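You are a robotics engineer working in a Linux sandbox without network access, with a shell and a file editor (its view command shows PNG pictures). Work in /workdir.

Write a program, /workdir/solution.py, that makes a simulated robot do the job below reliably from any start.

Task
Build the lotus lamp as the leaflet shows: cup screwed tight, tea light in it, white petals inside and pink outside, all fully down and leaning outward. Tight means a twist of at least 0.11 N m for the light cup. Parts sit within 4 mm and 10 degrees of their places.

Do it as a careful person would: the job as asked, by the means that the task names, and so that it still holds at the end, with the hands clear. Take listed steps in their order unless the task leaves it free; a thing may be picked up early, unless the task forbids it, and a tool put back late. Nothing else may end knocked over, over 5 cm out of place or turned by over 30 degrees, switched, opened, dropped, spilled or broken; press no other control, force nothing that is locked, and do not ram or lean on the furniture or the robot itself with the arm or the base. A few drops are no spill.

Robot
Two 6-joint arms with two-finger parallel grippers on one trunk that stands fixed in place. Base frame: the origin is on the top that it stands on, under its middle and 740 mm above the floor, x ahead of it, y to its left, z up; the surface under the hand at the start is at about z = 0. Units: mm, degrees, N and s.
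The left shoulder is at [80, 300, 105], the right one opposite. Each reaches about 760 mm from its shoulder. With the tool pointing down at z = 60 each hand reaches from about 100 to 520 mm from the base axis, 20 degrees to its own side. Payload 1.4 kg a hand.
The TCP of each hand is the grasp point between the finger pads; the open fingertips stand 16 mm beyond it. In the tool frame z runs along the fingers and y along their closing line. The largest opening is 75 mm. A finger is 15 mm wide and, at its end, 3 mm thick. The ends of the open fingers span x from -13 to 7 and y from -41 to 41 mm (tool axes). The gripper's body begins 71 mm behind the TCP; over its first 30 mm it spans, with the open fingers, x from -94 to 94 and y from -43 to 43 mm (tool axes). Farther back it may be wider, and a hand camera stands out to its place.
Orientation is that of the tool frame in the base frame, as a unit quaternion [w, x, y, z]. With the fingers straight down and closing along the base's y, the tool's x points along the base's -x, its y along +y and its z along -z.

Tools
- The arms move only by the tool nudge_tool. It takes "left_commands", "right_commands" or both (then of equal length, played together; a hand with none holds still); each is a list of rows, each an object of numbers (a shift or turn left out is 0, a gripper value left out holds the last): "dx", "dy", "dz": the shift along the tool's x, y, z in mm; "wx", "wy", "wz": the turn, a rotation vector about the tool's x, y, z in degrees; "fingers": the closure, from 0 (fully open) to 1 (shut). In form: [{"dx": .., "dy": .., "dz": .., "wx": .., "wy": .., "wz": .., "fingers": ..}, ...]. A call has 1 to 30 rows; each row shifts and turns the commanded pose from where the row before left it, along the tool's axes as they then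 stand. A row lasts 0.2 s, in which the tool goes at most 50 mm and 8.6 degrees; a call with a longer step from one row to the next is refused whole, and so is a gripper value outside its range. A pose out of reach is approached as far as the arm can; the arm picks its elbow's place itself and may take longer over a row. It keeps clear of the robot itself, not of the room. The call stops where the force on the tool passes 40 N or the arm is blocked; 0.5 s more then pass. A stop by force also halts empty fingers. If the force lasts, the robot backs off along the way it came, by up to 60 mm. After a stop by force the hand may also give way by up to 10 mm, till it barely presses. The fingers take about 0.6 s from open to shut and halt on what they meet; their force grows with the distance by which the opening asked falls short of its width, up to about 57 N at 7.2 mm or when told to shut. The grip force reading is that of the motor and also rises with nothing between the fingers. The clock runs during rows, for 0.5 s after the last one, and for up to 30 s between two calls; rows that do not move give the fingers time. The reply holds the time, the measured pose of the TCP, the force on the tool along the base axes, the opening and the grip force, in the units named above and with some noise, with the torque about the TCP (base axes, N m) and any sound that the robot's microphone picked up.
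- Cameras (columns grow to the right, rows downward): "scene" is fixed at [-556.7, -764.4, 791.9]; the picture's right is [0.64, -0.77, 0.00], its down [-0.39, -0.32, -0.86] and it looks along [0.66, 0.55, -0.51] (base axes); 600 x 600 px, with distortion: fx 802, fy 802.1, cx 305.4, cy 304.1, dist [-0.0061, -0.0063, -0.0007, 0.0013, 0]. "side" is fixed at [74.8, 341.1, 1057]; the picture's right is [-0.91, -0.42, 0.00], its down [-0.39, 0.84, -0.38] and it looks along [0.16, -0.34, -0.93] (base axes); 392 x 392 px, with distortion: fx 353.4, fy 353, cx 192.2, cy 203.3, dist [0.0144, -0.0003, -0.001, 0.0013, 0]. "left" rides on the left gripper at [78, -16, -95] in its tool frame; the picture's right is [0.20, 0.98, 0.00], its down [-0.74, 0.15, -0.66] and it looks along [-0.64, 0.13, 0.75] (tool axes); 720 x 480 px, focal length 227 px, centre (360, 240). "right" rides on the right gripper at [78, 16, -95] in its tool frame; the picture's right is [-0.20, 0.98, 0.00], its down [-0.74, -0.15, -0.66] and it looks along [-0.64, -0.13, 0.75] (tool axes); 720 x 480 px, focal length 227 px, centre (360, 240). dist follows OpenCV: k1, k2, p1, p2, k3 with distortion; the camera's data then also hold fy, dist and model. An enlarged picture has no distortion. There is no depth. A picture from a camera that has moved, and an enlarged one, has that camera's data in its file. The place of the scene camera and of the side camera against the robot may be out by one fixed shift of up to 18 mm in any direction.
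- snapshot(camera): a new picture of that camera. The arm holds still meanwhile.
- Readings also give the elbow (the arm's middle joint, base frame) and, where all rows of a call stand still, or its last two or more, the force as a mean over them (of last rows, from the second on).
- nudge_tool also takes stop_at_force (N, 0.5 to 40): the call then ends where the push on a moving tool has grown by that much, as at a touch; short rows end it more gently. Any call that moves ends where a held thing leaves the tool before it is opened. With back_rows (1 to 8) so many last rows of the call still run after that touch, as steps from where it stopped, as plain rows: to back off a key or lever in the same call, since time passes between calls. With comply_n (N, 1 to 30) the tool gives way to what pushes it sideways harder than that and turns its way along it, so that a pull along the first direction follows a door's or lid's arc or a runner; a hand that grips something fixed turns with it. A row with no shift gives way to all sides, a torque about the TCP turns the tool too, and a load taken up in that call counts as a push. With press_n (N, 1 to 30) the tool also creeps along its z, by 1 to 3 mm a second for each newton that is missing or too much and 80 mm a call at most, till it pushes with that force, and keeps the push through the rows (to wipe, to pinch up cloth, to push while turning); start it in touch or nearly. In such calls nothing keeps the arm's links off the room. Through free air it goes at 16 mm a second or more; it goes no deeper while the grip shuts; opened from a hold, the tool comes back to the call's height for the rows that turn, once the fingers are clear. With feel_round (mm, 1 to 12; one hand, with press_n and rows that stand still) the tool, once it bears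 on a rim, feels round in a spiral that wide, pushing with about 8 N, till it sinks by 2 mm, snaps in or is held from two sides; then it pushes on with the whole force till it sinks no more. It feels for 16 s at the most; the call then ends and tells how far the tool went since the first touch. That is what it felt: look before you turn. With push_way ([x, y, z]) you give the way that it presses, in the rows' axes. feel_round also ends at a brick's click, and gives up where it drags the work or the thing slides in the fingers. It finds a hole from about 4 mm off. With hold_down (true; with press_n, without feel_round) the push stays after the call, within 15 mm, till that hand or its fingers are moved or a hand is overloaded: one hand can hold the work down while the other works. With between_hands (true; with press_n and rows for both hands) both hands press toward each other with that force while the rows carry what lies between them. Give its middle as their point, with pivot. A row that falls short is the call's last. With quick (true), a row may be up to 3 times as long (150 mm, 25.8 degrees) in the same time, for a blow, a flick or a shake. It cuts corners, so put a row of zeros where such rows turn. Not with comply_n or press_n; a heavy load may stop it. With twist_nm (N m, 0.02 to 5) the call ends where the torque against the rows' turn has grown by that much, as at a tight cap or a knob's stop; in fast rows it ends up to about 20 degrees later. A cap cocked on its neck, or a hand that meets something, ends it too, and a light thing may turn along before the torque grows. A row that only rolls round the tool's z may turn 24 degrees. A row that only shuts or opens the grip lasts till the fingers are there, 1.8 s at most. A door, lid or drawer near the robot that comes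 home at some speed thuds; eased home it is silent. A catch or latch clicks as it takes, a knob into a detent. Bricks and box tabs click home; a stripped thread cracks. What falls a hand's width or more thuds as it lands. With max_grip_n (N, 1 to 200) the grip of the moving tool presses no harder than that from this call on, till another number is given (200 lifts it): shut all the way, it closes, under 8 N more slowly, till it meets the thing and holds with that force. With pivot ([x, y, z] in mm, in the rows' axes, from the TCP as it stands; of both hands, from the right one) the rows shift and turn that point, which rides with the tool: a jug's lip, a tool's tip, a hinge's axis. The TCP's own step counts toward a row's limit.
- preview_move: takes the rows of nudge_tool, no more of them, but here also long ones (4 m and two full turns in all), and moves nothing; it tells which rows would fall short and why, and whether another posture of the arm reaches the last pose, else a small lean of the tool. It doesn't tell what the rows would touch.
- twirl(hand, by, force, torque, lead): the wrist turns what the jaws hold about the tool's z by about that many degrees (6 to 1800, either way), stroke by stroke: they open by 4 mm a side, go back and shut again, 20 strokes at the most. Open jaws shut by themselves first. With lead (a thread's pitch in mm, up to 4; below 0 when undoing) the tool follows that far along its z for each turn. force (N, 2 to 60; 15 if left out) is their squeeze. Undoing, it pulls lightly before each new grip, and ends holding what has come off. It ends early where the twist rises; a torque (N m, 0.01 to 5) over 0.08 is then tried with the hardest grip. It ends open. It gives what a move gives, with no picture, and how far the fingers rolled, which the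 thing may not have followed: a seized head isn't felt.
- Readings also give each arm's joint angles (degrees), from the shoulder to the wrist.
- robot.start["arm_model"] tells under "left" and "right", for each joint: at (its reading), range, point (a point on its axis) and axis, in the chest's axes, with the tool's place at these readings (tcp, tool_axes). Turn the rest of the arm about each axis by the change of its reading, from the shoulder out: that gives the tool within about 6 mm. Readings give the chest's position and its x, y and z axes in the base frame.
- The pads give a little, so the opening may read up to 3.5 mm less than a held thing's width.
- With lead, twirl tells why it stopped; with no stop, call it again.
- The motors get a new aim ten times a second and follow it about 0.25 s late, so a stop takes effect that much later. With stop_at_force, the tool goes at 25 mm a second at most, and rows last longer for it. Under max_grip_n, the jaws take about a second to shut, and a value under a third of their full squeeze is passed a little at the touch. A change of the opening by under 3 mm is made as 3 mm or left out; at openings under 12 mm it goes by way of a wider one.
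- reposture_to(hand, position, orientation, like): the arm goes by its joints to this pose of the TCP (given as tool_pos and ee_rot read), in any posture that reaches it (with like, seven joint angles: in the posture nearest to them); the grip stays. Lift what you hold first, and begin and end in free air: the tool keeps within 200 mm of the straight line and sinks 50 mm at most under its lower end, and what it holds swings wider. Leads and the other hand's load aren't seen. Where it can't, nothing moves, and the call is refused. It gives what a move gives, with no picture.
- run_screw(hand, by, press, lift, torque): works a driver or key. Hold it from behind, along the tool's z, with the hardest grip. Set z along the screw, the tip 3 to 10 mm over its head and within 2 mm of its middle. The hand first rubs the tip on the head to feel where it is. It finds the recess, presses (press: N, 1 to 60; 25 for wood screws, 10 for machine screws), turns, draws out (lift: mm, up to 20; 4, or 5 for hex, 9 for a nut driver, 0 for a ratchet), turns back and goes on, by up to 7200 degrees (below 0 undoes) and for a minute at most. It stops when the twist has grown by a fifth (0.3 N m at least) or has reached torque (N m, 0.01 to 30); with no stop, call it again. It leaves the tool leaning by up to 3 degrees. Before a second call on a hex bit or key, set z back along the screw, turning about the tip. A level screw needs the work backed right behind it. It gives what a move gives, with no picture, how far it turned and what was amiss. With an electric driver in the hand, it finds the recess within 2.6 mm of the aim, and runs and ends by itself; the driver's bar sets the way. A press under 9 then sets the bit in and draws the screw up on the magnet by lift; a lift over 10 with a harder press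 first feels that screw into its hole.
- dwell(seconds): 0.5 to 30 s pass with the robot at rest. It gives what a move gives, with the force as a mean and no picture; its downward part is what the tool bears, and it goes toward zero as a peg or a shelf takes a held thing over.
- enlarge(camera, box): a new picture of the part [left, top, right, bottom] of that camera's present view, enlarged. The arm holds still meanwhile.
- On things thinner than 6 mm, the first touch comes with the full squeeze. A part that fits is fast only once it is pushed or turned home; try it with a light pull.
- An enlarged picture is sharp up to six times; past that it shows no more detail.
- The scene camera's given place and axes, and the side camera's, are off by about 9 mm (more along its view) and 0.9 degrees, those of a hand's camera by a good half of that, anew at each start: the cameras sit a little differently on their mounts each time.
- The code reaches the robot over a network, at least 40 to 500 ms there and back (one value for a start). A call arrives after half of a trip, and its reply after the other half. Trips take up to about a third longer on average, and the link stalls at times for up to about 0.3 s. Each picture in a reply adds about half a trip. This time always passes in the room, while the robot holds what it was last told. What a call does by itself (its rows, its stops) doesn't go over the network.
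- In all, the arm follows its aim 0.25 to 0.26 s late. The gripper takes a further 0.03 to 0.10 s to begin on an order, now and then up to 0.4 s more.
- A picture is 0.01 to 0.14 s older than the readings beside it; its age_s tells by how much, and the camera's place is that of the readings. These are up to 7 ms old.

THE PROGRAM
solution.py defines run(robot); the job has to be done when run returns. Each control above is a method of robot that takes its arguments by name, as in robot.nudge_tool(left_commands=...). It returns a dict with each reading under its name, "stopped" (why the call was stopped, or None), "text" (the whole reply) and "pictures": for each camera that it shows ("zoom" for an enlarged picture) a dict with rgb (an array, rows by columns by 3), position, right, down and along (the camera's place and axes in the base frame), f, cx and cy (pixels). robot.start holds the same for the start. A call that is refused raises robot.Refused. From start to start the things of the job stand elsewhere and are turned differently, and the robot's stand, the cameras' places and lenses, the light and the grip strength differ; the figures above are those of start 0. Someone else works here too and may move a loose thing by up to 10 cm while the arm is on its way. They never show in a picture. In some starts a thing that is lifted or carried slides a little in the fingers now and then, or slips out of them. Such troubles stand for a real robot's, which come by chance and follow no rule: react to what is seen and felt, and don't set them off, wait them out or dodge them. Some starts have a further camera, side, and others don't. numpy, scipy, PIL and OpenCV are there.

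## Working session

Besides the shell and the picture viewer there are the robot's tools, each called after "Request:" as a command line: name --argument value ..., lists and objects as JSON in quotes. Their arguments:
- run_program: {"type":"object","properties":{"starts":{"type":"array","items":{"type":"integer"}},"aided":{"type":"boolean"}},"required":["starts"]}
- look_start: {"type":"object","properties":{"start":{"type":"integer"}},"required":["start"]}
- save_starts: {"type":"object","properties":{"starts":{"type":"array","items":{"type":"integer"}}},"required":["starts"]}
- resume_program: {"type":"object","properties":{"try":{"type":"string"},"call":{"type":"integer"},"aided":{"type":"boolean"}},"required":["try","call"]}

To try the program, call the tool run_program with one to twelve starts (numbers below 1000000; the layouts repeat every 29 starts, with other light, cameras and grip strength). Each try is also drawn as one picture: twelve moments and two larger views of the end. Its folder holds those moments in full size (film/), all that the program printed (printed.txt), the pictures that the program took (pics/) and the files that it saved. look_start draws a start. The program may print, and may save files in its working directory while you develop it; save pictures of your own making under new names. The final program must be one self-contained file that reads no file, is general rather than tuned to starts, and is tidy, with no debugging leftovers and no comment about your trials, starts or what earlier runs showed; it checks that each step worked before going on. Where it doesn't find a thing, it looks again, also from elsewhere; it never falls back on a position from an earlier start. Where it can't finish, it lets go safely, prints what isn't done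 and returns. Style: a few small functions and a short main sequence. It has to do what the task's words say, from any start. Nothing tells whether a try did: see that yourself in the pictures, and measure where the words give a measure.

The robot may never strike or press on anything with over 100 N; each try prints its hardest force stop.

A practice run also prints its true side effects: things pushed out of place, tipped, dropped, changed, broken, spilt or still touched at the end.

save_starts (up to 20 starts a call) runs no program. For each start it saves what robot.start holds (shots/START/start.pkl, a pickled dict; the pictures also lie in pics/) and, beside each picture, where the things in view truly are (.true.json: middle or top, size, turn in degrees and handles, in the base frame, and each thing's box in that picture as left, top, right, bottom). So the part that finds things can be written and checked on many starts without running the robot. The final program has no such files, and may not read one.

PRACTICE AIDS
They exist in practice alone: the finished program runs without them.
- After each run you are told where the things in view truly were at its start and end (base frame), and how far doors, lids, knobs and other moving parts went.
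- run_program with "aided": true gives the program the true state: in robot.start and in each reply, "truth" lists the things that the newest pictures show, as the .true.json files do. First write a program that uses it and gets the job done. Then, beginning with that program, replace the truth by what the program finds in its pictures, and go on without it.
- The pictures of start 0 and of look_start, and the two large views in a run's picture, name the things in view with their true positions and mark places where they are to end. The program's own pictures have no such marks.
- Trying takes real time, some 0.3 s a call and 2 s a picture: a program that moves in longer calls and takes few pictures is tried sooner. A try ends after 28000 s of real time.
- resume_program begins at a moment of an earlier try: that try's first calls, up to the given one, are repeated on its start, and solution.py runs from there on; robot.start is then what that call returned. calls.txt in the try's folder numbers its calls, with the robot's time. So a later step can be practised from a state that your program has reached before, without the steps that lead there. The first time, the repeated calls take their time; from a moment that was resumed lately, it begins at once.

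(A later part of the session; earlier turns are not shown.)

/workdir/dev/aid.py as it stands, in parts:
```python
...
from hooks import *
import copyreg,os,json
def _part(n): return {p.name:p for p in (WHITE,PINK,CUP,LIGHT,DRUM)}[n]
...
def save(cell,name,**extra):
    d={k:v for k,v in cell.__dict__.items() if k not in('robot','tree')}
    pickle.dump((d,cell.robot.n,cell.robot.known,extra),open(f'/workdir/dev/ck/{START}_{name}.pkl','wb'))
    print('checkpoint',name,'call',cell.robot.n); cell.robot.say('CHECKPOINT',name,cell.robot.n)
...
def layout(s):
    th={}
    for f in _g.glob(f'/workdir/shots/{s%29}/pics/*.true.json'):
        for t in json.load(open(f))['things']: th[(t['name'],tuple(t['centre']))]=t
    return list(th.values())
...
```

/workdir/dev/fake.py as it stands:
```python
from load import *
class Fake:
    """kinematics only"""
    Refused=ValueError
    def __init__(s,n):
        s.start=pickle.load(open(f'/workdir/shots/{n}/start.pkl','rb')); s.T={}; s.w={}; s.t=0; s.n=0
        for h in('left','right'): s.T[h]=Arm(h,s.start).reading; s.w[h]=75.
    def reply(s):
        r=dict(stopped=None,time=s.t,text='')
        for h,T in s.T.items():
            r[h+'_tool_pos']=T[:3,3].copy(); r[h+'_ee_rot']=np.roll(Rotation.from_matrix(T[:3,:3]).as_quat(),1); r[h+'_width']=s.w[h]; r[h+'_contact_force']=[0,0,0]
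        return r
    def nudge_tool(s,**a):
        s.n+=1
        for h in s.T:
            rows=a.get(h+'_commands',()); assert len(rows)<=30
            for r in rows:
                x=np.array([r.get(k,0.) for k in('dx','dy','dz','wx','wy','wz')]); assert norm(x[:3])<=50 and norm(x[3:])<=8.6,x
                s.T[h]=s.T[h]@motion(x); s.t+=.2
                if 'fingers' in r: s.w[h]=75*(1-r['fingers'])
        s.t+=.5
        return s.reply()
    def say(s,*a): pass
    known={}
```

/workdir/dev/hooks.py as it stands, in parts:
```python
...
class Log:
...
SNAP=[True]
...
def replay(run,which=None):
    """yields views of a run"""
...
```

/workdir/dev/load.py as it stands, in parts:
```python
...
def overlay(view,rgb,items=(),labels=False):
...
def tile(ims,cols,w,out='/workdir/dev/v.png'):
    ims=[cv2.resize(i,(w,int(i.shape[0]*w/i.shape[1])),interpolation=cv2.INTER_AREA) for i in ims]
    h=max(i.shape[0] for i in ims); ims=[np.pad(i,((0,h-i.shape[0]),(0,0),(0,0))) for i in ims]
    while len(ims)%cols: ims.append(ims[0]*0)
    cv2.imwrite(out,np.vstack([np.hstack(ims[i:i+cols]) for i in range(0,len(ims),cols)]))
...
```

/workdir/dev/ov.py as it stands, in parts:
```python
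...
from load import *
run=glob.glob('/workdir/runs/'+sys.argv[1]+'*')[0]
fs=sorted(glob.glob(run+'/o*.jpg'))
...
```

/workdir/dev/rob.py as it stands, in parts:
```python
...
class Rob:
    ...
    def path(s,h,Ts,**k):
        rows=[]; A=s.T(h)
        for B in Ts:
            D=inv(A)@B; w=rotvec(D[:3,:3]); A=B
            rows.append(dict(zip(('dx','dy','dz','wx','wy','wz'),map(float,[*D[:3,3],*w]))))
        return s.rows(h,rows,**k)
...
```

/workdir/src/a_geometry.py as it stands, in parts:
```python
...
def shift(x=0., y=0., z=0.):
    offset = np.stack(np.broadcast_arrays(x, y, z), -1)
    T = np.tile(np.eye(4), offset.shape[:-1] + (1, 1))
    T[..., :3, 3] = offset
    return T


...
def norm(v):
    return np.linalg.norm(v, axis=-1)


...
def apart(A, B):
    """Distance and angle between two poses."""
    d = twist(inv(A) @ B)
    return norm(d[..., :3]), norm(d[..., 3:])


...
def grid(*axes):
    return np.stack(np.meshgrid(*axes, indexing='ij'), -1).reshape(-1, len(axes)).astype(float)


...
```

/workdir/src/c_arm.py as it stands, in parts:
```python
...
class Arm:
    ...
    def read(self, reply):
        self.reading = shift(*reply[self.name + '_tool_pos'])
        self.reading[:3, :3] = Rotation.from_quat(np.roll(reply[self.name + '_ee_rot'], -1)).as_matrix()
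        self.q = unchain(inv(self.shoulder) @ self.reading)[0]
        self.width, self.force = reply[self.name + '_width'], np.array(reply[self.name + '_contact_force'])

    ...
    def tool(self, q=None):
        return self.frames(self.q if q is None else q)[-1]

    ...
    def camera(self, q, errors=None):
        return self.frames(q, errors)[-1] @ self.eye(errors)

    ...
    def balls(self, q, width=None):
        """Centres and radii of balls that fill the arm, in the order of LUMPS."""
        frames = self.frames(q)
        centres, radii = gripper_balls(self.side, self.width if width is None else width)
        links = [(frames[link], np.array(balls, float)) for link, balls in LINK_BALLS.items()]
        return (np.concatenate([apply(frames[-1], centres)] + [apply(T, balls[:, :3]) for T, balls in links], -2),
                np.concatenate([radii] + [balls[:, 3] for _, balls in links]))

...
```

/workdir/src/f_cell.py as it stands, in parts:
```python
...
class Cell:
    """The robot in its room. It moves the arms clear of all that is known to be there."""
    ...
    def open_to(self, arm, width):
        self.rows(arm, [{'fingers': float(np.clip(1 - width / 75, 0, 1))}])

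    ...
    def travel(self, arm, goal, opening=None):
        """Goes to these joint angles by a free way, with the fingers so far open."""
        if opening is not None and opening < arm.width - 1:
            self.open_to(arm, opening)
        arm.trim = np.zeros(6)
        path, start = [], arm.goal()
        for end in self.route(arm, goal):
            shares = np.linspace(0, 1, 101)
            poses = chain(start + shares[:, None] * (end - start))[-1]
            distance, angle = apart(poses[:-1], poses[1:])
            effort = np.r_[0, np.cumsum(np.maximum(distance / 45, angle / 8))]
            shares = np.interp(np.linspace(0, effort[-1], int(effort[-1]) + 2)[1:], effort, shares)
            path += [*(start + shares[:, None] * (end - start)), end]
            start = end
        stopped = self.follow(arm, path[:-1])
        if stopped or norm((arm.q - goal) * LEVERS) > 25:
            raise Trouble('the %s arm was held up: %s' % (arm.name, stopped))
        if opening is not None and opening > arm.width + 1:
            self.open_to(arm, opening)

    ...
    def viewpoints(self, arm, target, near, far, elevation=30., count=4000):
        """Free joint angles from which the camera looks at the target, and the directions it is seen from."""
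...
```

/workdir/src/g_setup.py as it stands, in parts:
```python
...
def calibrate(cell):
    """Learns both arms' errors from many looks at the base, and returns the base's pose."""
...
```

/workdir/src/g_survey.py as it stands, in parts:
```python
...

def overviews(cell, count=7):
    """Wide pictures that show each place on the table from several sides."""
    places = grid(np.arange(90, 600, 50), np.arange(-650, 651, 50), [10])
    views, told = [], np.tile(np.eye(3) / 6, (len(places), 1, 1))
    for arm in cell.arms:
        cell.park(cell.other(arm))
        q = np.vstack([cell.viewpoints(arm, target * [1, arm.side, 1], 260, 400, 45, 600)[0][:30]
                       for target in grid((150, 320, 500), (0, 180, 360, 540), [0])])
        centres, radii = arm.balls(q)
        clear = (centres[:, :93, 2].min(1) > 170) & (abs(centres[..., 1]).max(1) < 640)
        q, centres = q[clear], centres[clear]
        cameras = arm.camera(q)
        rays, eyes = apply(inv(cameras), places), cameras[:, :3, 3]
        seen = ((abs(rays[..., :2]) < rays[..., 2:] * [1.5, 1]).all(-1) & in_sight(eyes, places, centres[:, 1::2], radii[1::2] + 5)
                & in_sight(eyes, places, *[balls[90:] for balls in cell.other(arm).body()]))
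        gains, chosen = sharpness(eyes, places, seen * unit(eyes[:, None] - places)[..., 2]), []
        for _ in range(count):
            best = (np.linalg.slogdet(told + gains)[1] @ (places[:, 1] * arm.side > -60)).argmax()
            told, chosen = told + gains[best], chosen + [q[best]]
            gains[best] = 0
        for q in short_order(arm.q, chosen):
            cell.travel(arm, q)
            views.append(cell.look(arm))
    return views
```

View /workdir/start0/pics/000_scene.png

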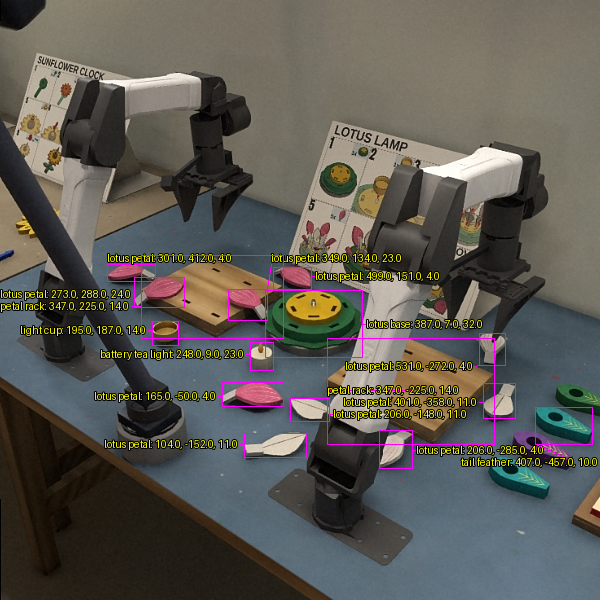

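View /workdir/dev/plan.png

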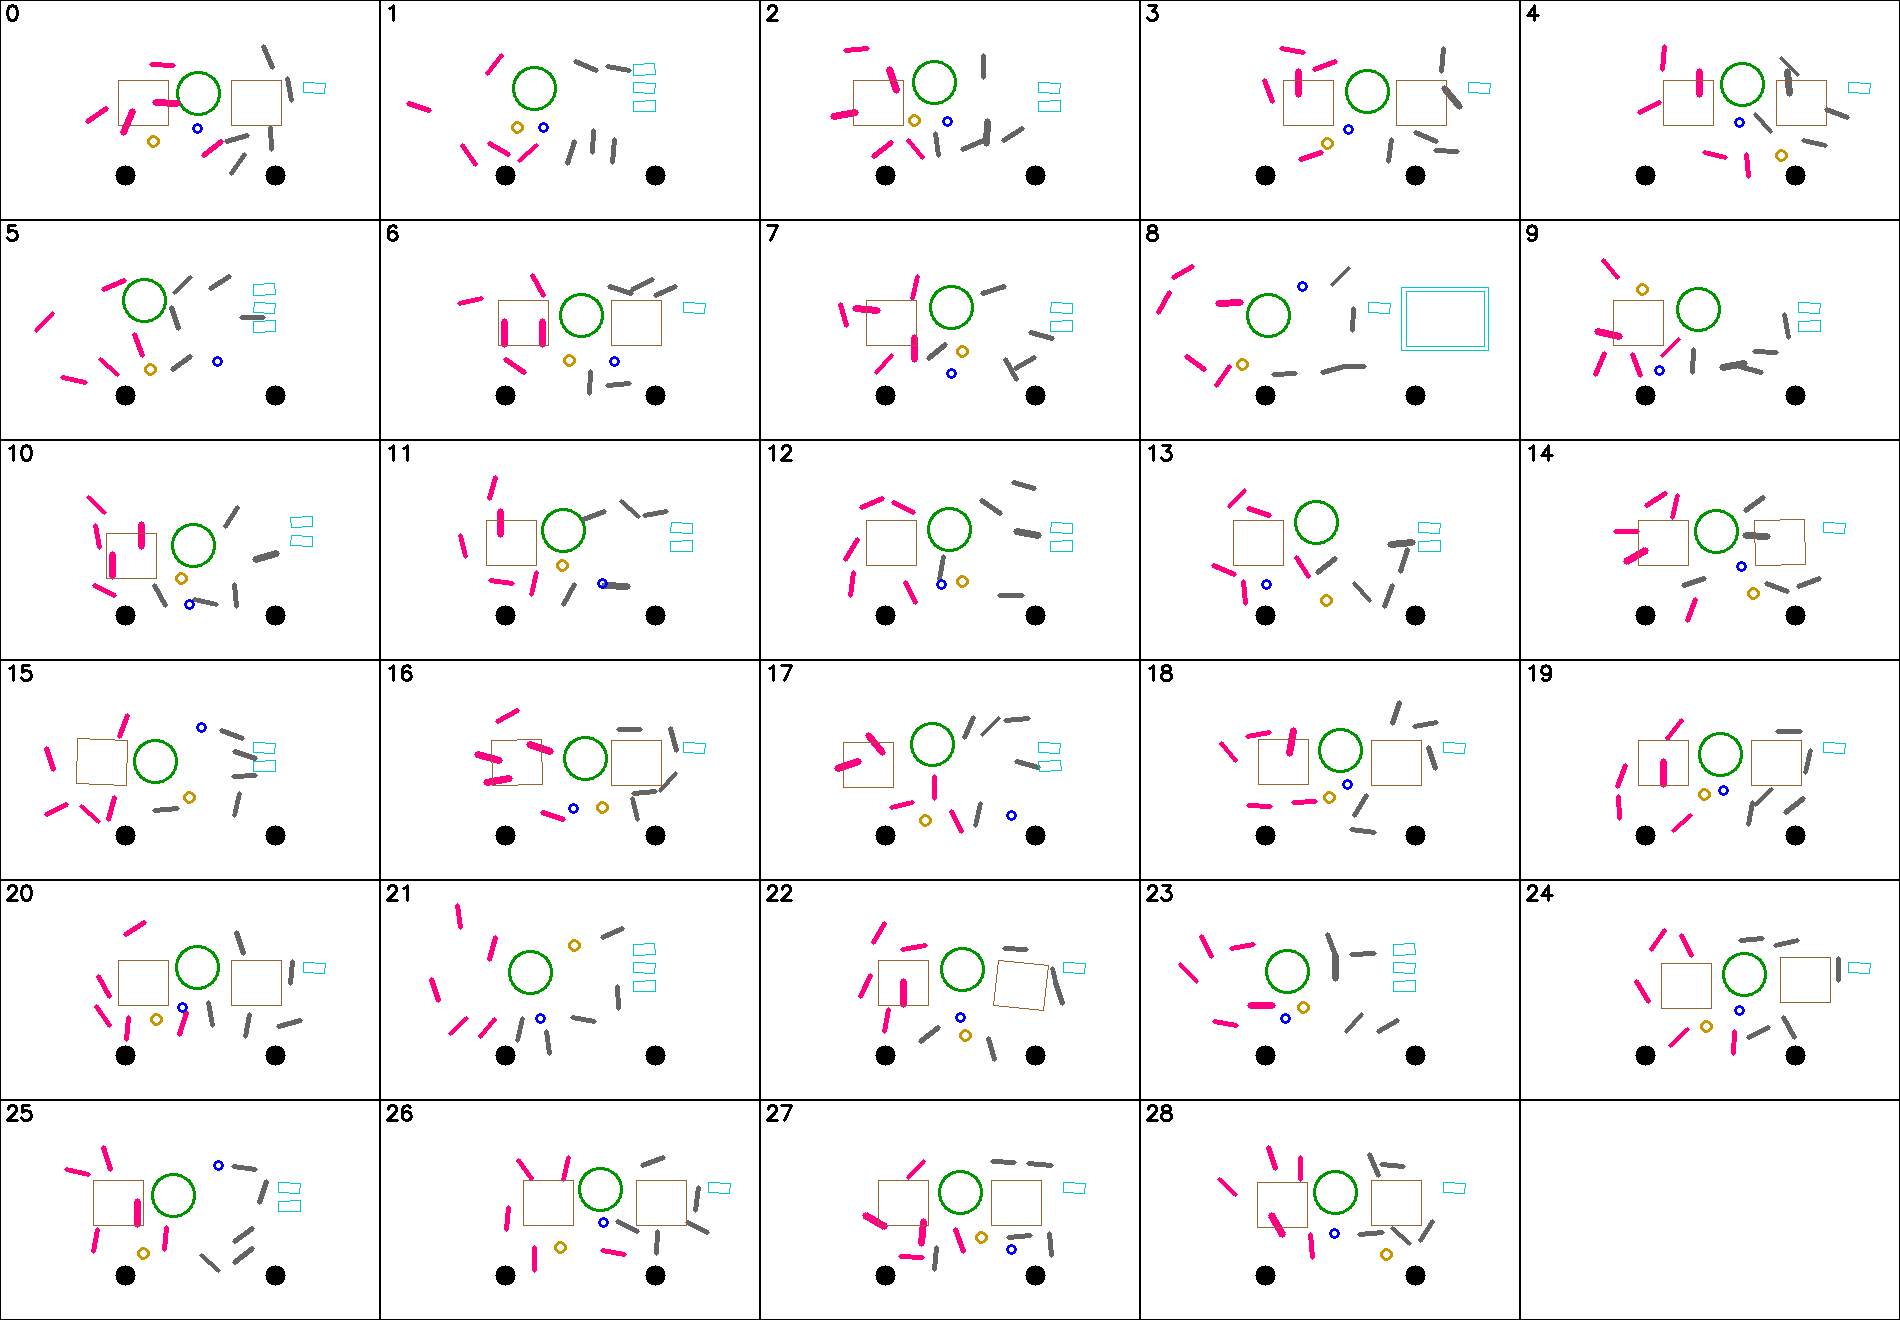

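```bash
cd /workdir && python - <<'E'
import re
p='src/f_cell.py'; s=open(p).read()
s=s.replace("if stopped or norm((arm.q - goal) * LEVERS) > 25:","if stopped or max(apart(arm.tool(), arm.tool(goal)) / np.array([18, 5])) > 1:")
open(p,'w').write(s)
p='src/g_survey.py'; s=open(p).read()
s=s.replace("np.arange(-650, 651, 50)","np.arange(-600, 751, 50)").replace("(0, 180, 360, 540)","(0, 190, 380, 570)")
open(p,'w').write(s)
E
cat > solution.py <<'E'
import sys
sys.path.insert(0,'/workdir/dev')
from aid import *
def run(robot):
    R=Log(robot); cell=Cell(R); SNAP[0]=False
    base=calibrate(cell); n=R.n
    views=overviews(cell)
    save(cell,'survey',base=base,first=n,run=os.getcwd())
E
cat dev/survey.txt | head -60; python - <<'E'
import sys; sys.path.insert(0,'/workdir/dev')
from aid import *
ys=[]
for s in range(29):
    L=layout(s); b=[t for t in L if t['name']=='lotus base'][0]
    P=[t for t in L if t['name'] in('lotus petal','light cup','battery tea light')]
    c=np.array([t['centre'] for t in P])
    print(s,b['centre'],len(P),c.min(0),c.max(0), sorted(set(t['name'] for t in L)-{'lotus petal','light cup','battery tea light','lotus base','petal rack','tail feather'}))
E
```

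```text
== start 0 ['scene', 'right', 'left', 'side'] [-556.7 -764.4  791.9] 802.0 (600, 600, 3) L [398.1, 297.3, 131.9] R [399.4, -297.5, 131.0] [0.0, 0.1, 105.0]
    battery tea light [248.0, 9.0, 23.0] [38.0, 38.0, 45.0] -107.0 0 
    light cup [195.0, 187.0, 14.0] [46.0, 44.0, 28.0] -120.0 0 
    lotus base [387.0, 7.0, 32.0] [172.0, 172.0, 64.0] 94.0 0 
    lotus petal [531.0, -272.0, 4.0] [46.0, 29.0, 91.0] -66.0 76 
    lotus petal [104.0, -152.0, 11.0] [46.0, 29.0, 91.0] 57.0 101 
    lotus petal [401.0, -358.0, 11.0] [46.0, 29.0, 91.0] -80.0 101 
    lotus petal [206.0, -285.0, 4.0] [46.0, 29.0, 91.0] 92.0 76 
    lotus petal [206.0, -148.0, 11.0] [46.0, 29.0, 91.0] -162.0 101 
    lotus petal [273.0, 288.0, 24.0] [55.0, 57.0, 82.0] -112.0 50 
    lotus petal [301.0, 412.0, 4.0] [55.0, 57.0, 82.0] 36.0 57 
    lotus petal [165.0, -50.0, 4.0] [55.0, 57.0, 82.0] -142.0 57 
    lotus petal [499.0, 151.0, 4.0] [55.0, 57.0, 82.0] 177.0 57 
    lotus petal [349.0, 134.0, 23.0] [55.0, 57.0, 82.0] -2.0 48 
    petal rack [347.0, 225.0, 14.0] [200.0, 180.0, 27.0] -90.0 0 
    petal rack [347.0, -225.0, 14.0] [200.0, 180.0, 27.0] -90.0 0 
    tail feather [407.0, -457.0, 10.0] [41.0, 87.0, 20.0] -2.0 0 
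== start 1 ['scene', 'right', 'left', 'side'] [ 555.4 -407.9  837. ] 542.2 (600, 600, 3) L [397.8, 297.2, 131.8] R [397.9, -297.4, 131.0] [0.1, -0.0, 105.0]
    battery tea light [249.0, 147.0, 23.0] [38.0, 38.0, 45.0] -146.0 0 
    light cup [252.0, 250.0, 14.0] [46.0, 44.0, 28.0] -90.0 0 
    lotus base [408.0, 181.0, 32.0] [172.0, 172.0, 64.0] -87.0 0 
    lotus petal [485.0, -154.0, 4.0] [46.0, 29.0, 91.0] 169.0 76 
    lotus petal [150.0, 37.0, 11.0] [46.0, 29.0, 91.0] 71.0 101 
    lotus petal [195.0, -51.0, 11.0] [46.0, 29.0, 91.0] -92.0 101 
    lotus petal [497.0, -25.0, 11.0] [46.0, 29.0, 91.0] 157.0 101 
    lotus petal [156.0, -134.0, 11.0] [46.0, 29.0, 91.0] -94.0 101 
    lotus petal [149.0, 207.0, 4.0] [55.0, 57.0, 82.0] 42.0 57 
    lotus petal [332.0, 644.0, 4.0] [55.0, 57.0, 82.0] -17.0 57 
    lotus petal [139.0, 443.0, 4.0] [55.0, 57.0, 82.0] 124.0 57 
    lotus petal [502.0, 342.0, 4.0] [55.0, 57.0, 82.0] -128.0 57 
    lotus petal [164.0, 323.0, 4.0] [55.0, 57.0, 82.0] -31.0 57 
    tail feather [407.0, -257.0, 10.0] [41.0, 87.0, 20.0] -2.0 0 
    tail feather [335.0, -257.0, 10.0] [41.0, 87.0, 20.0] 1.0 0 
    tail feather [482.0, -257.0, 10.0] [41.0, 87.0, 20.0] 2.0 0 
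== start 2 ['scene', 'right', 'left', 'side'] [ -57.1 -338.2  882.9] 659.8 (600, 600, 3) L [399.0, 297.4, 129.6] R [398.3, -297.8, 131.1] [-0.1, 0.0, 105.1]
    battery tea light [276.0, 52.0, 23.0] [38.0, 38.0, 45.0] -148.0 0 
    light cup [280.0, 183.0, 14.0] [46.0, 44.0, 28.0] -96.0 0 
    lotus base [429.0, 104.0, 32.0] [172.0, 172.0, 64.0] -88.0 0 
    lotus petal [183.0, 92.0, 11.0] [46.0, 29.0, 91.0] -84.0 101 
    lotus petal [495.0, -92.0, 4.0] [46.0, 29.0, 91.0] -90.0 76 
    lotus petal [229.0, -107.0, 20.0] [46.0, 29.0, 91.0] -93.0 56 
    lotus petal [223.0, -213.0, 11.0] [46.0, 29.0, 91.0] 31.0 101 
    lotus petal [181.0, -52.0, 11.0] [46.0, 29.0, 91.0] 24.0 101 
    lotus petal [303.0, 463.0, 17.0] [55.0, 57.0, 82.0] -170.0 40 
    lotus petal [161.0, 311.0, 4.0] [55.0, 57.0, 82.0] 38.0 57 
    lotus petal [441.0, 268.0, 22.0] [55.0, 57.0, 82.0] 108.0 34 
    lotus petal [561.0, 413.0, 4.0] [55.0, 57.0, 82.0] -175.0 57 
    lotus petal [164.0, 179.0, 4.0] [55.0, 57.0, 82.0] 128.0 57 
    petal rack [347.0, 325.0, 14.0] [200.0, 180.0, 27.0] -90.0 0 
    tail feather [407.0, -357.0, 10.0] [41.0, 87.0, 20.0] -2.0 0 
    tail feather [335.0, -357.0, 10.0] [41.0, 87.0, 20.0] 1.0 0 
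== start 3 ['scene', 'right', 'left', 'side'] [-430.8  651.2 1539.5] 802.0 (600, 600, 3) L [398.6, 297.6, 131.8] R [399.0, -297.6, 131.0] [0.1, 0.0, 105.0]
    battery tea light [243.0, -35.0, 23.0] [38.0, 38.0, 45.0] 162.0 0 
    light cup [185.0, 49.0, 14.0] [46.0, 44.0, 28.0] -24.0 0 
    lotus base [394.0, -111.0, 32.0] [172.0, 172.0, 64.0] -86.0 0 
    lotus petal [155.0, -426.0, 11.0] [46.0, 29.0, 91.0] -2.0 101 
    lotus petal [157.0, -199.0, 11.0] [46.0, 29.0, 91.0] -97.0 101 
    lotus petal [370.0, -448.0, 18.0] [46.0, 29.0, 91.0] -51.0 58 
    lotus petal [212.0, -344.0, 4.0] [46.0, 29.0, 91.0] 154.0 76 
    lotus petal [520.0, -409.0, 11.0] [46.0, 29.0, 91.0] 86.0 101 
0 [387.0, 7.0, 32.0] 12 [ 104. -358.    4.] [531. 412.  24.] []
1 [408.0, 181.0, 32.0] 12 [ 139. -154.    4.] [502. 644.  23.] []
2 [429.0, 104.0, 32.0] 12 [ 161. -213.    4.] [561. 463.  23.] []
3 [394.0, -111.0, 32.0] 12 [ 135. -448.    4.] [559. 286.  48.] []
4 [424.0, -90.0, 32.0] 12 [  97. -469.    4.] [528. 283.  48.] []
5 [438.0, 223.0, 32.0] 12 [ 120. -209.    4.] [509. 622.  23.] []
6 [377.0, -5.0, 32.0] 12 [ 102. -342.    4.] [503. 439.  48.] []
7 [410.0, 35.0, 32.0] 12 [ 146. -327.    4.] [490. 466.  24.] []
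8 [378.0, 285.0, 32.0] 12 [135. -55.   4.] [551. 704.  23.] ['empty peacock plaque', 'plaque jig']
9 [402.0, 88.0, 32.0] 12 [ 159. -265.    4.] [565. 481.  23.] []
10 [340.0, 26.0, 32.0] 12 [ 104. -264.    4.] [501. 414.  48.] []
11 [398.0, 67.0, 32.0] 12 [ 142. -302.    4.] [568. 468.  48.] []
12 [403.0, 43.0, 32.0] 12 [ 139. -271.    4.] [578. 435.  27.] []
13 [432.0, 93.0, 32.0] 12 [ 118. -256.    4.] [526. 464.  23.] []
14 [396.0, 13.0, 32.0] 12 [  81. -355.    4.] [521. 375.  27.] []
15 [355.0, 180.0, 32.0] 12 [ 143. -179.    4.] [496. 599.  23.] []
16 [365.0, -23.0, 32.0] 12 [ 136. -374.    4.] [536. 367.  24.] []
17 [421.0, 110.0, 32.0] 12 [ 115. -270.    4.] [522. 449.  24.] []
18 [397.0, -1.0, 32.0] 12 [  77. -368.    4.] [549. 446.  23.] []
19 [381.0, -1.0, 32.0] 12 [ 108. -352.    4.] [483. 405.  48.] []
20 [411.0, 10.0, 32.0] 12 [ 166. -367.    4.] [567. 389.  23.] []
21 [392.0, 200.0, 32.0] 12 [ 111. -152.    4.] [614. 581.  23.] []
22 [403.0, -9.0, 32.0] 12 [  84. -395.    4.] [548. 378.  48.] []
23 [395.0, 210.0, 32.0] 12 [ 176. -192.    4.] [500. 607.  53.] []
24 [384.0, -96.0, 32.0] 12 [ 111. -474.    4.] [523. 310.  23.] []
25 [380.0, 107.0, 32.0] 12 [ 107. -251.    4.] [527. 491.  48.] []
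26 [404.0, -82.0, 32.0] 12 [ 124. -470.    4.] [513. 291.  23.] []
27 [392.0, 0.0, 32.0] 12 [ 125. -361.    4.] [512. 341.  23.] []
28 [391.0, 19.0, 32.0] 12 [ 144. -345.    4.] [529. 451.  24.] []
```

Request:
run_program --starts '[8]' --aided true

```text
start 8: the program ran to its end; ended at 131 s after 69 calls; force stops 0; side effects: none; picture: runs/039_start8/film.png
truly, at the start (base frame, mm): lotus base middle [378.0, 285.0, 32.0], turned -89.0 degrees; lotus petal middle [189.0, 578.0, 4.0], turned 144.0 degrees; lotus petal middle [429.0, 704.0, 4.0], turned 63.0 degrees; lotus petal middle [135.0, 468.0, 4.0], turned -124.0 degrees; lotus petal middle [551.0, 627.0, 4.0], turned 30.0 degrees; lotus petal middle [428.0, 442.0, 23.0], turned 3.0 degrees; lotus petal middle [363.0, -52.0, 11.0], turned -95.0 degrees; lotus petal middle [175.0, -55.0, 11.0], turned 1.0 degrees; lotus petal middle [535.0, -2.0, 11.0], turned -134.0 degrees; lotus petal middle [162.0, 25.0, 13.0], turned 14.0 degrees; lotus petal middle [145.0, 221.0, 11.0], turned 2.0 degrees; battery tea light middle [495.0, 151.0, 23.0], turned 86.0 degrees; light cup middle [182.0, 389.0, 14.0], turned 26.0 degrees; empty peacock plaque middle [364.0, -420.0, 20.0], turned -90.0 degrees; plaque jig middle [364.0, -420.0, 9.0], turned -90.0 degrees; tail feather middle [407.0, -157.0, 10.0], turned -2.0 degrees
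truly, at the end (base frame, mm): lotus base middle [378.0, 285.0, 32.0], turned -89.0 degrees; lotus petal middle [189.0, 578.0, 4.0], turned 144.0 degrees; lotus petal middle [429.0, 704.0, 4.0], turned 63.0 degrees; lotus petal middle [135.0, 468.0, 4.0], turned -124.0 degrees; lotus petal middle [551.0, 627.0, 4.0], turned 30.0 degrees; lotus petal middle [428.0, 442.0, 23.0], turned 3.0 degrees; lotus petal middle [363.0, -52.0, 11.0], turned -95.0 degrees; lotus petal middle [175.0, -55.0, 11.0], turned 1.0 degrees; lotus petal middle [535.0, -2.0, 11.0], turned -134.0 degrees; lotus petal middle [162.0, 25.0, 13.0], turned 14.0 degrees; lotus petal middle [145.0, 221.0, 11.0], turned 2.0 degrees; battery tea light middle [495.0, 151.0, 23.0], turned 86.0 degrees; light cup middle [182.0, 389.0, 14.0], turned 26.0 degrees; empty peacock plaque middle [364.0, -420.0, 20.0], turned -90.0 degrees; plaque jig middle [364.0, -420.0, 9.0], turned -90.0 degrees; petal rack middle [347.0, 525.0, 14.0], turned -90.0 degrees
checkpoint survey call 69
```

```bash
cd /workdir && cat > dev/t14.py <<'E'
import sys; sys.path.insert(0,'/workdir/dev')
from aid import *
run=_g.glob('/workdir/runs/'+sys.argv[1])[0]; s=int(run.split('start')[-1])
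d,n,known,X=pickle.load(open(f'/workdir/dev/ck/{s}_survey.pkl','rb'))
V=list(replay(run,range(X['first']+1,999)))
print(len(V))
tile([overlay(v,v.rgb,labels=len(sys.argv)>2) for v in V],4,480)
E
python dev/t14.py 039_start8
```

```text
Traceback (most recent call last):
  File "/workdir/dev/t14.py", line 3, in <module>
    run=_g.glob('/workdir/runs/'+sys.argv[1])[0]; s=int(run.split('start')[-1])
        ^^
NameError: name '_g' is not defined
```

View /workdir/dev/v.png

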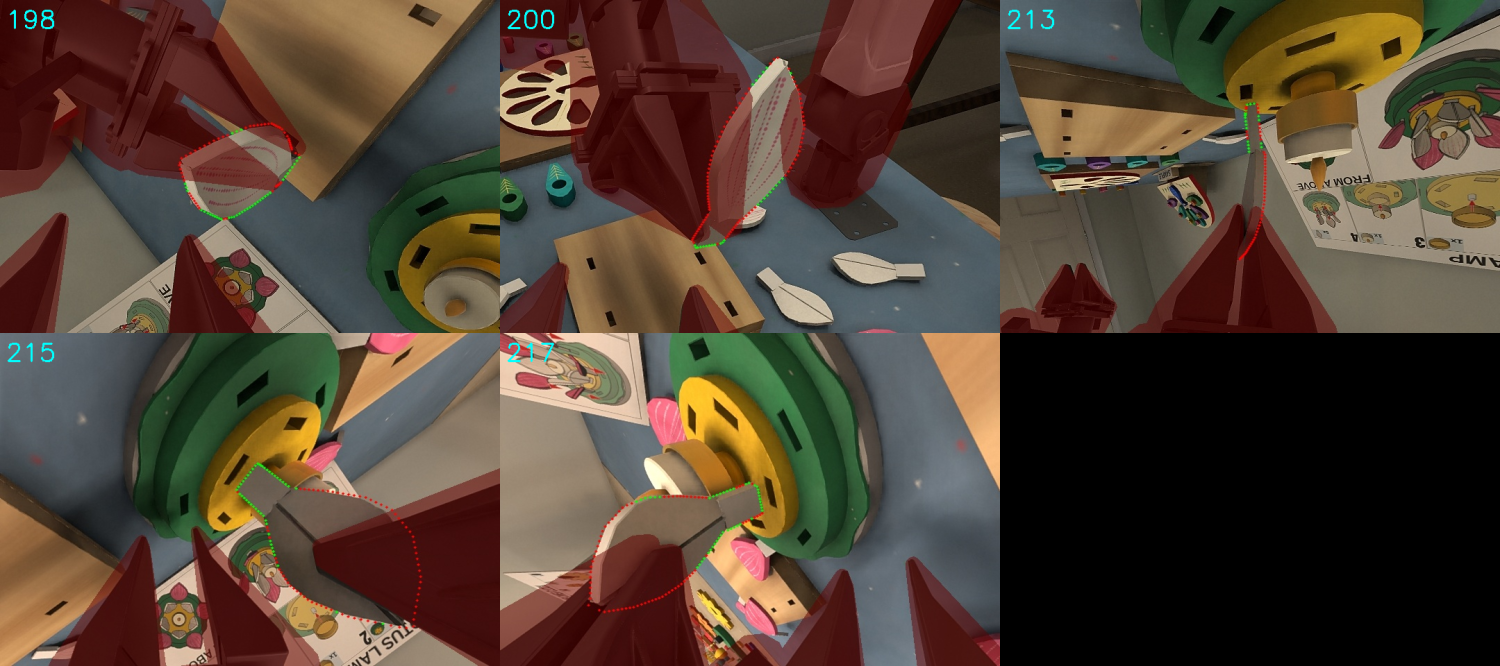

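```bash
cd /workdir && sed -i 's/^import copyreg,os,json/import copyreg,os,json,glob/' dev/aid.py && sed -i 's/_g.glob/glob.glob/' dev/t14.py && python dev/t14.py 039_start8
```

```text
14
```

View /workdir/dev/v.png

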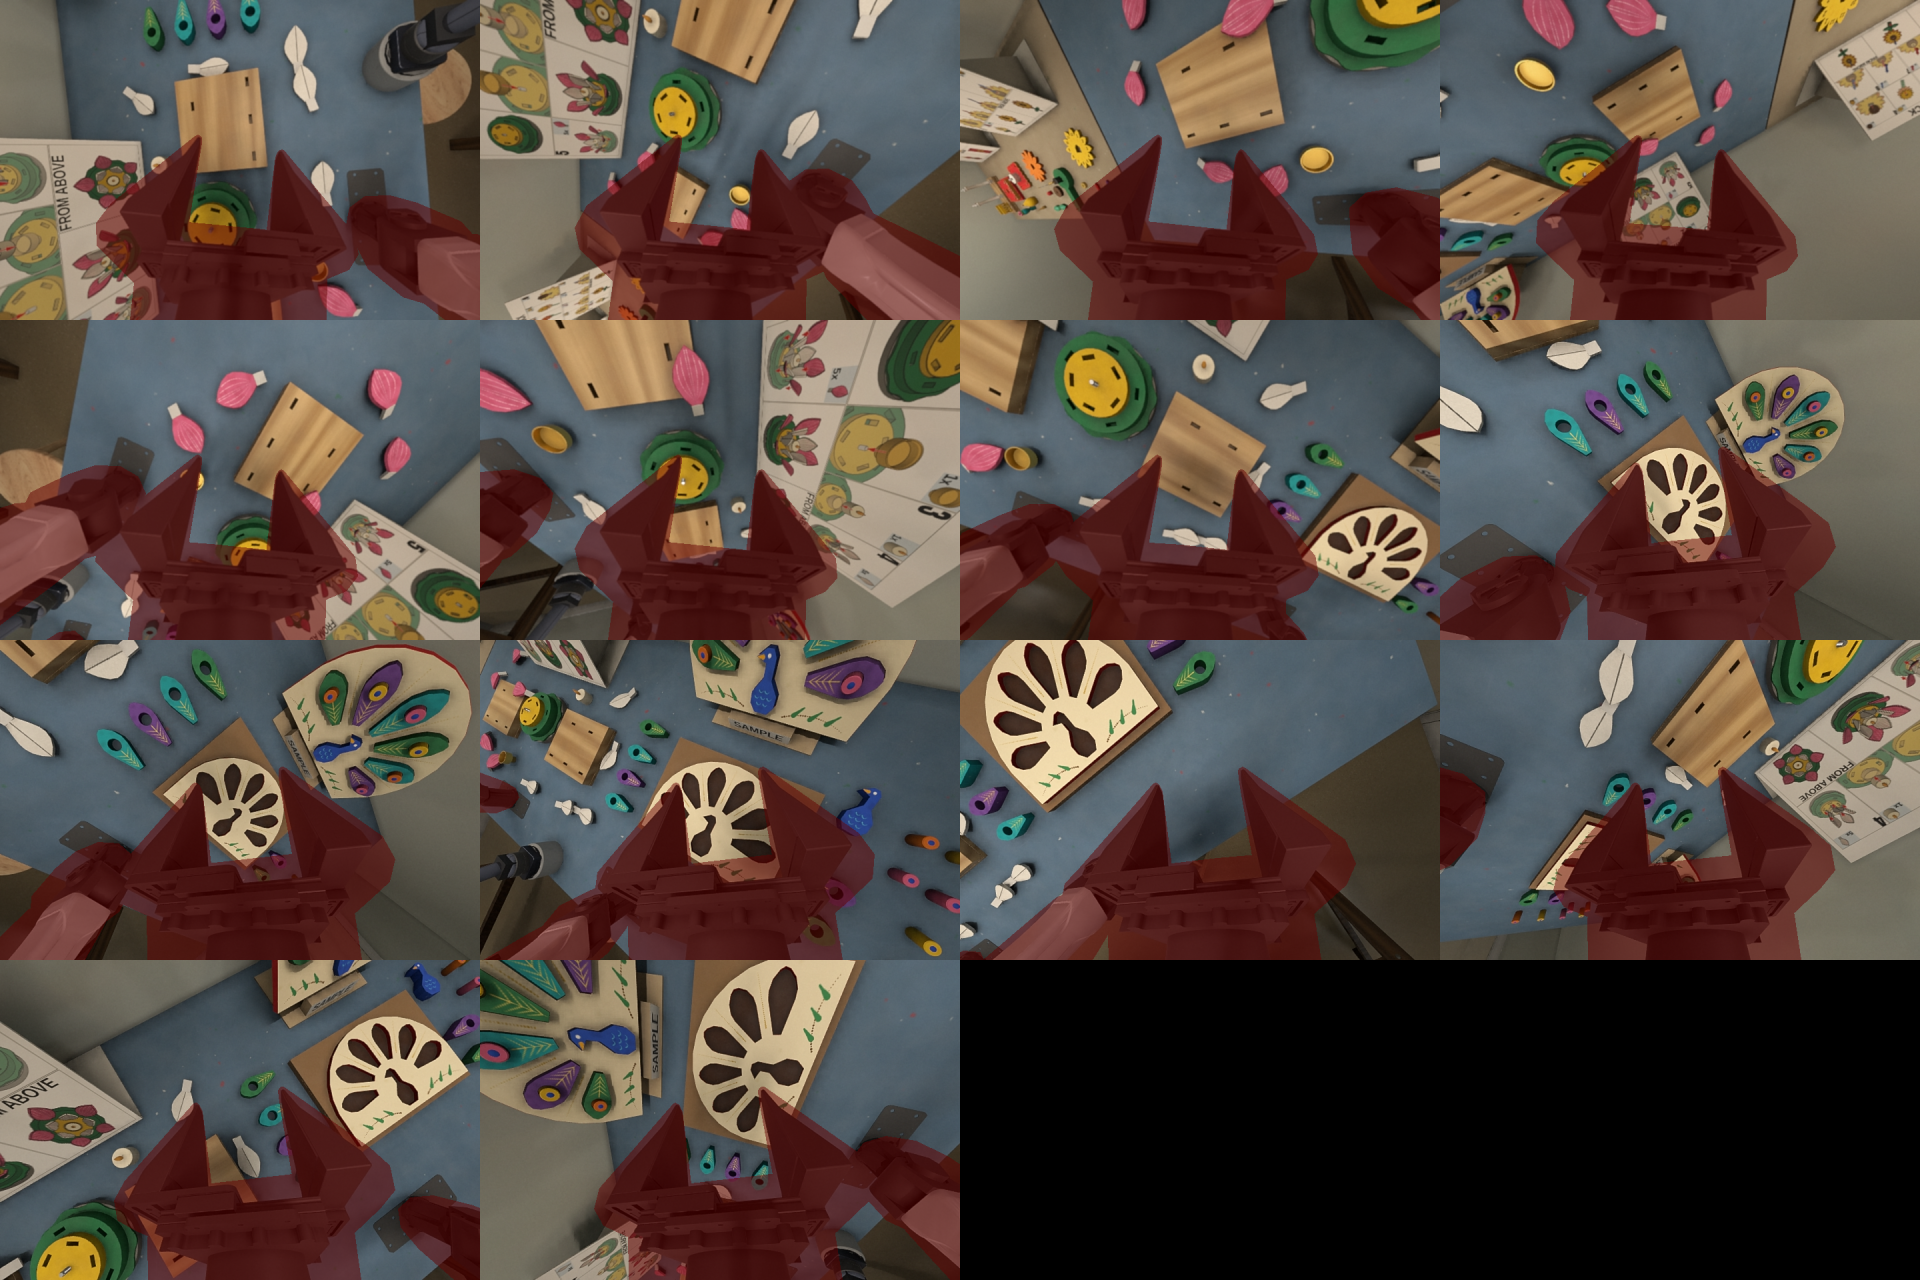

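```bash
cd /workdir && python - <<'E'
p='src/g_survey.py'; s=open(p).read()
s=s.replace("def overviews(cell, count=7):","def overviews(cell, base, count=7):")
s=s.replace("np.arange(-600, 751, 50)","base[1, 3] + np.arange(-500, 501, 50)")
s=s.replace("""        q = np.vstack([cell.viewpoints(arm, target * [1, arm.side, 1], 260, 400, 45, 600)[0][:30]
                       for target in grid((150, 320, 500), (0, 180, 360, 540), [0])])
        centres, radii = arm.balls(q)
        clear = (centres[:, :93, 2].min(1) > 170) & (abs(centres[..., 1]).max(1) < 640)
""","""        cell.open_to(arm, 15)
        targets = grid((150, 320, 500), base[1, 3] + np.arange(-400, 401, 160), [0])
        q = np.vstack([cell.viewpoints(arm, target, 260, 400, 45, 600)[0][:30] for target in targets if target[1] * arm.side > -100])
        centres, radii = arm.balls(q)
        clear = (centres[:, :93, 2].min(1) > 170) & (abs(centres[:, :93, 1] - base[1, 3]).max(1) < 560)
""")
s=s.replace("(places[:, 1] * arm.side > -60)","(places[:, 1] * arm.side > -60 - 100 * (arm is cell.arms[1]))")
open(p,'w').write(s)
E
sed -i 's/overviews(cell)/overviews(cell,base)/' solution.py; cat dev/t13.py; cat > dev/t13.py <<'E'
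import sys; sys.path.insert(0,'/workdir/dev')
from aid import *
from fake import Fake
for y in (-111,0,285):
    R=Fake(0); cell=Cell(R); Cell.look=lambda c,a:(a.name,a.camera(a.q)[:3,3].round(),a.camera(a.q)[:3,2].round(2))
    t=time.time(); V=overviews(cell,shift(390,y)); print(y,R.t,time.time()-t)
    for v in V: print(*v)
E
python dev/t13.py
```

```text
import sys; sys.path.insert(0,'dev')
from aid import *
from fake import Fake
cell=Cell(Fake(0))
def look(arm): print(arm.name,arm.camera(arm.q)[:3,3].round(0),arm.camera(arm.q)[:3,2].round(2),arm.q.round(0),round(cell.robot.t))
cell.look=look
t=time.time(); overviews(cell); print(time.time()-t)
-111 34.399999999999956 0.23194527626037598
left [249. 238. 351.] [ 0.23 -0.45 -0.86]
left [364. 292. 355.] [ 0.03 -0.48 -0.88]
left [386. 379. 305.] [ 0.14 -0.48 -0.87]
left [232. 393. 370.] [ 0.44 -0.47 -0.76]
left [240. 234. 359.] [ 0.39  0.22 -0.89]
left [319.  16. 333.] [ 0.35  0.44 -0.83]
left [133.  15. 320.] [ 0.43  0.2  -0.88]
right [ 116. -557.  337.] [ 0.19 -0.09 -0.98]
right [ 262. -433.  370.] [-0.14 -0.1  -0.99]
right [ 277. -327.  319.] [-0.11  0.08 -0.99]
right [ 351. -527.  334.] [ 0.01 -0.1  -0.99]
right [ 373. -452.  319.] [ 0.01 -0.04 -1.  ]
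right [ 489. -198.  322.] [ 0.33 -0.4  -0.85]
right [ 313. -145.  368.] [ 0.32 -0.01 -0.95]
0 42.00000000000005 0.2258148193359375
left [284. 194. 323.] [ 0.5   0.27 -0.82]
left [247. 175. 347.] [-0.09 -0.12 -0.99]
left [247.  -5. 314.] [ 0.54  0.09 -0.84]
left [340. 348. 337.] [ 0.18 -0.26 -0.95]
left [392. 363. 372.] [ 0.4  -0.45 -0.8 ]
left [359. 569. 361.] [ 0.43 -0.41 -0.81]
left [261.  70. 370.] [-0.12 -0.36 -0.92]
right [ 314. -309.  368.] [ 0.22 -0.06 -0.97]
right [ 350. -262.  340.] [-0.07 -0.39 -0.92]
right [ 452. -484.  354.] [-0.05  0.02 -1.  ]
right [307. -61. 316.] [ 0.38 -0.14 -0.91]
right [319.  -8. 353.] [ 0.31 -0.36 -0.88]
right [ 176. -413.  324.] [ 0.46  0.39 -0.8 ]
right [ 220. -241.  317.] [-0.03  0.28 -0.96]
285 45.300000000000075 0.2384946346282959
left [231. 477. 341.] [ 0.35  0.15 -0.92]
left [326. 229. 320.] [-0.04 -0.08 -1.  ]
left [230. 422. 315.] [-0.15 -0.01 -0.99]
left [119. 578. 311.] [-0.08 -0.23 -0.97]
left [452. 505. 352.] [-0.16 -0.27 -0.95]
left [340. 204. 352.] [ 0.17  0.27 -0.95]
left [192. -74. 314.] [ 0.58  0.49 -0.65]
right [ 335. -351.  280.] [ 0.02  0.8  -0.59]
right [ 326. -246.  331.] [ 0.01  0.67 -0.74]
right [ 328. -202.  308.] [-0.29  0.39 -0.87]
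right [ 315. -145.  360.] [-0.19  0.3  -0.93]
right [244.  52. 344.] [ 0.57 -0.39 -0.72]
right [325.   9. 331.] [ 0.63 -0.4  -0.67]
right [ 99. -80. 343.] [ 0.48 -0.07 -0.87]
```

```bash
cd /workdir && sed -i 's/ > -60 - 100 \* (arm is cell.arms\[1\]))/ > -100)/' src/g_survey.py && cat src/g_survey.py | sed -n 10,40p
```

```text
def overviews(cell, base, count=7):
    """Wide pictures that show each place on the table from several sides."""
    places = grid(np.arange(90, 600, 50), base[1, 3] + np.arange(-500, 501, 50), [10])
    views, told = [], np.tile(np.eye(3) / 6, (len(places), 1, 1))
    for arm in cell.arms:
        cell.park(cell.other(arm))
        q = np.vstack([cell.viewpoints(arm, target * [1, arm.side, 1], 260, 400, 45, 600)[0][:30]
                       for target in grid((150, 320, 500), (0, 190, 380, 570), [0])])
        centres, radii = arm.balls(q)
        clear = (centres[:, :93, 2].min(1) > 170) & (abs(centres[..., 1]).max(1) < 640)
        q, centres = q[clear], centres[clear]
        cameras = arm.camera(q)
        rays, eyes = apply(inv(cameras), places), cameras[:, :3, 3]
        seen = ((abs(rays[..., :2]) < rays[..., 2:] * [1.5, 1]).all(-1) & in_sight(eyes, places, centres[:, 1::2], radii[1::2] + 5)
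                & in_sight(eyes, places, *[balls[90:] for balls in cell.other(arm).body()]))
        gains, chosen = sharpness(eyes, places, seen * unit(eyes[:, None] - places)[..., 2]), []
        for _ in range(count):
            best = (np.linalg.slogdet(told + gains)[1] @ (places[:, 1] * arm.side > -100)).argmax()
            told, chosen = told + gains[best], chosen + [q[best]]
            gains[best] = 0
        for q in short_order(arm.q, chosen):
            cell.travel(arm, q)
            views.append(cell.look(arm))
    return views
```

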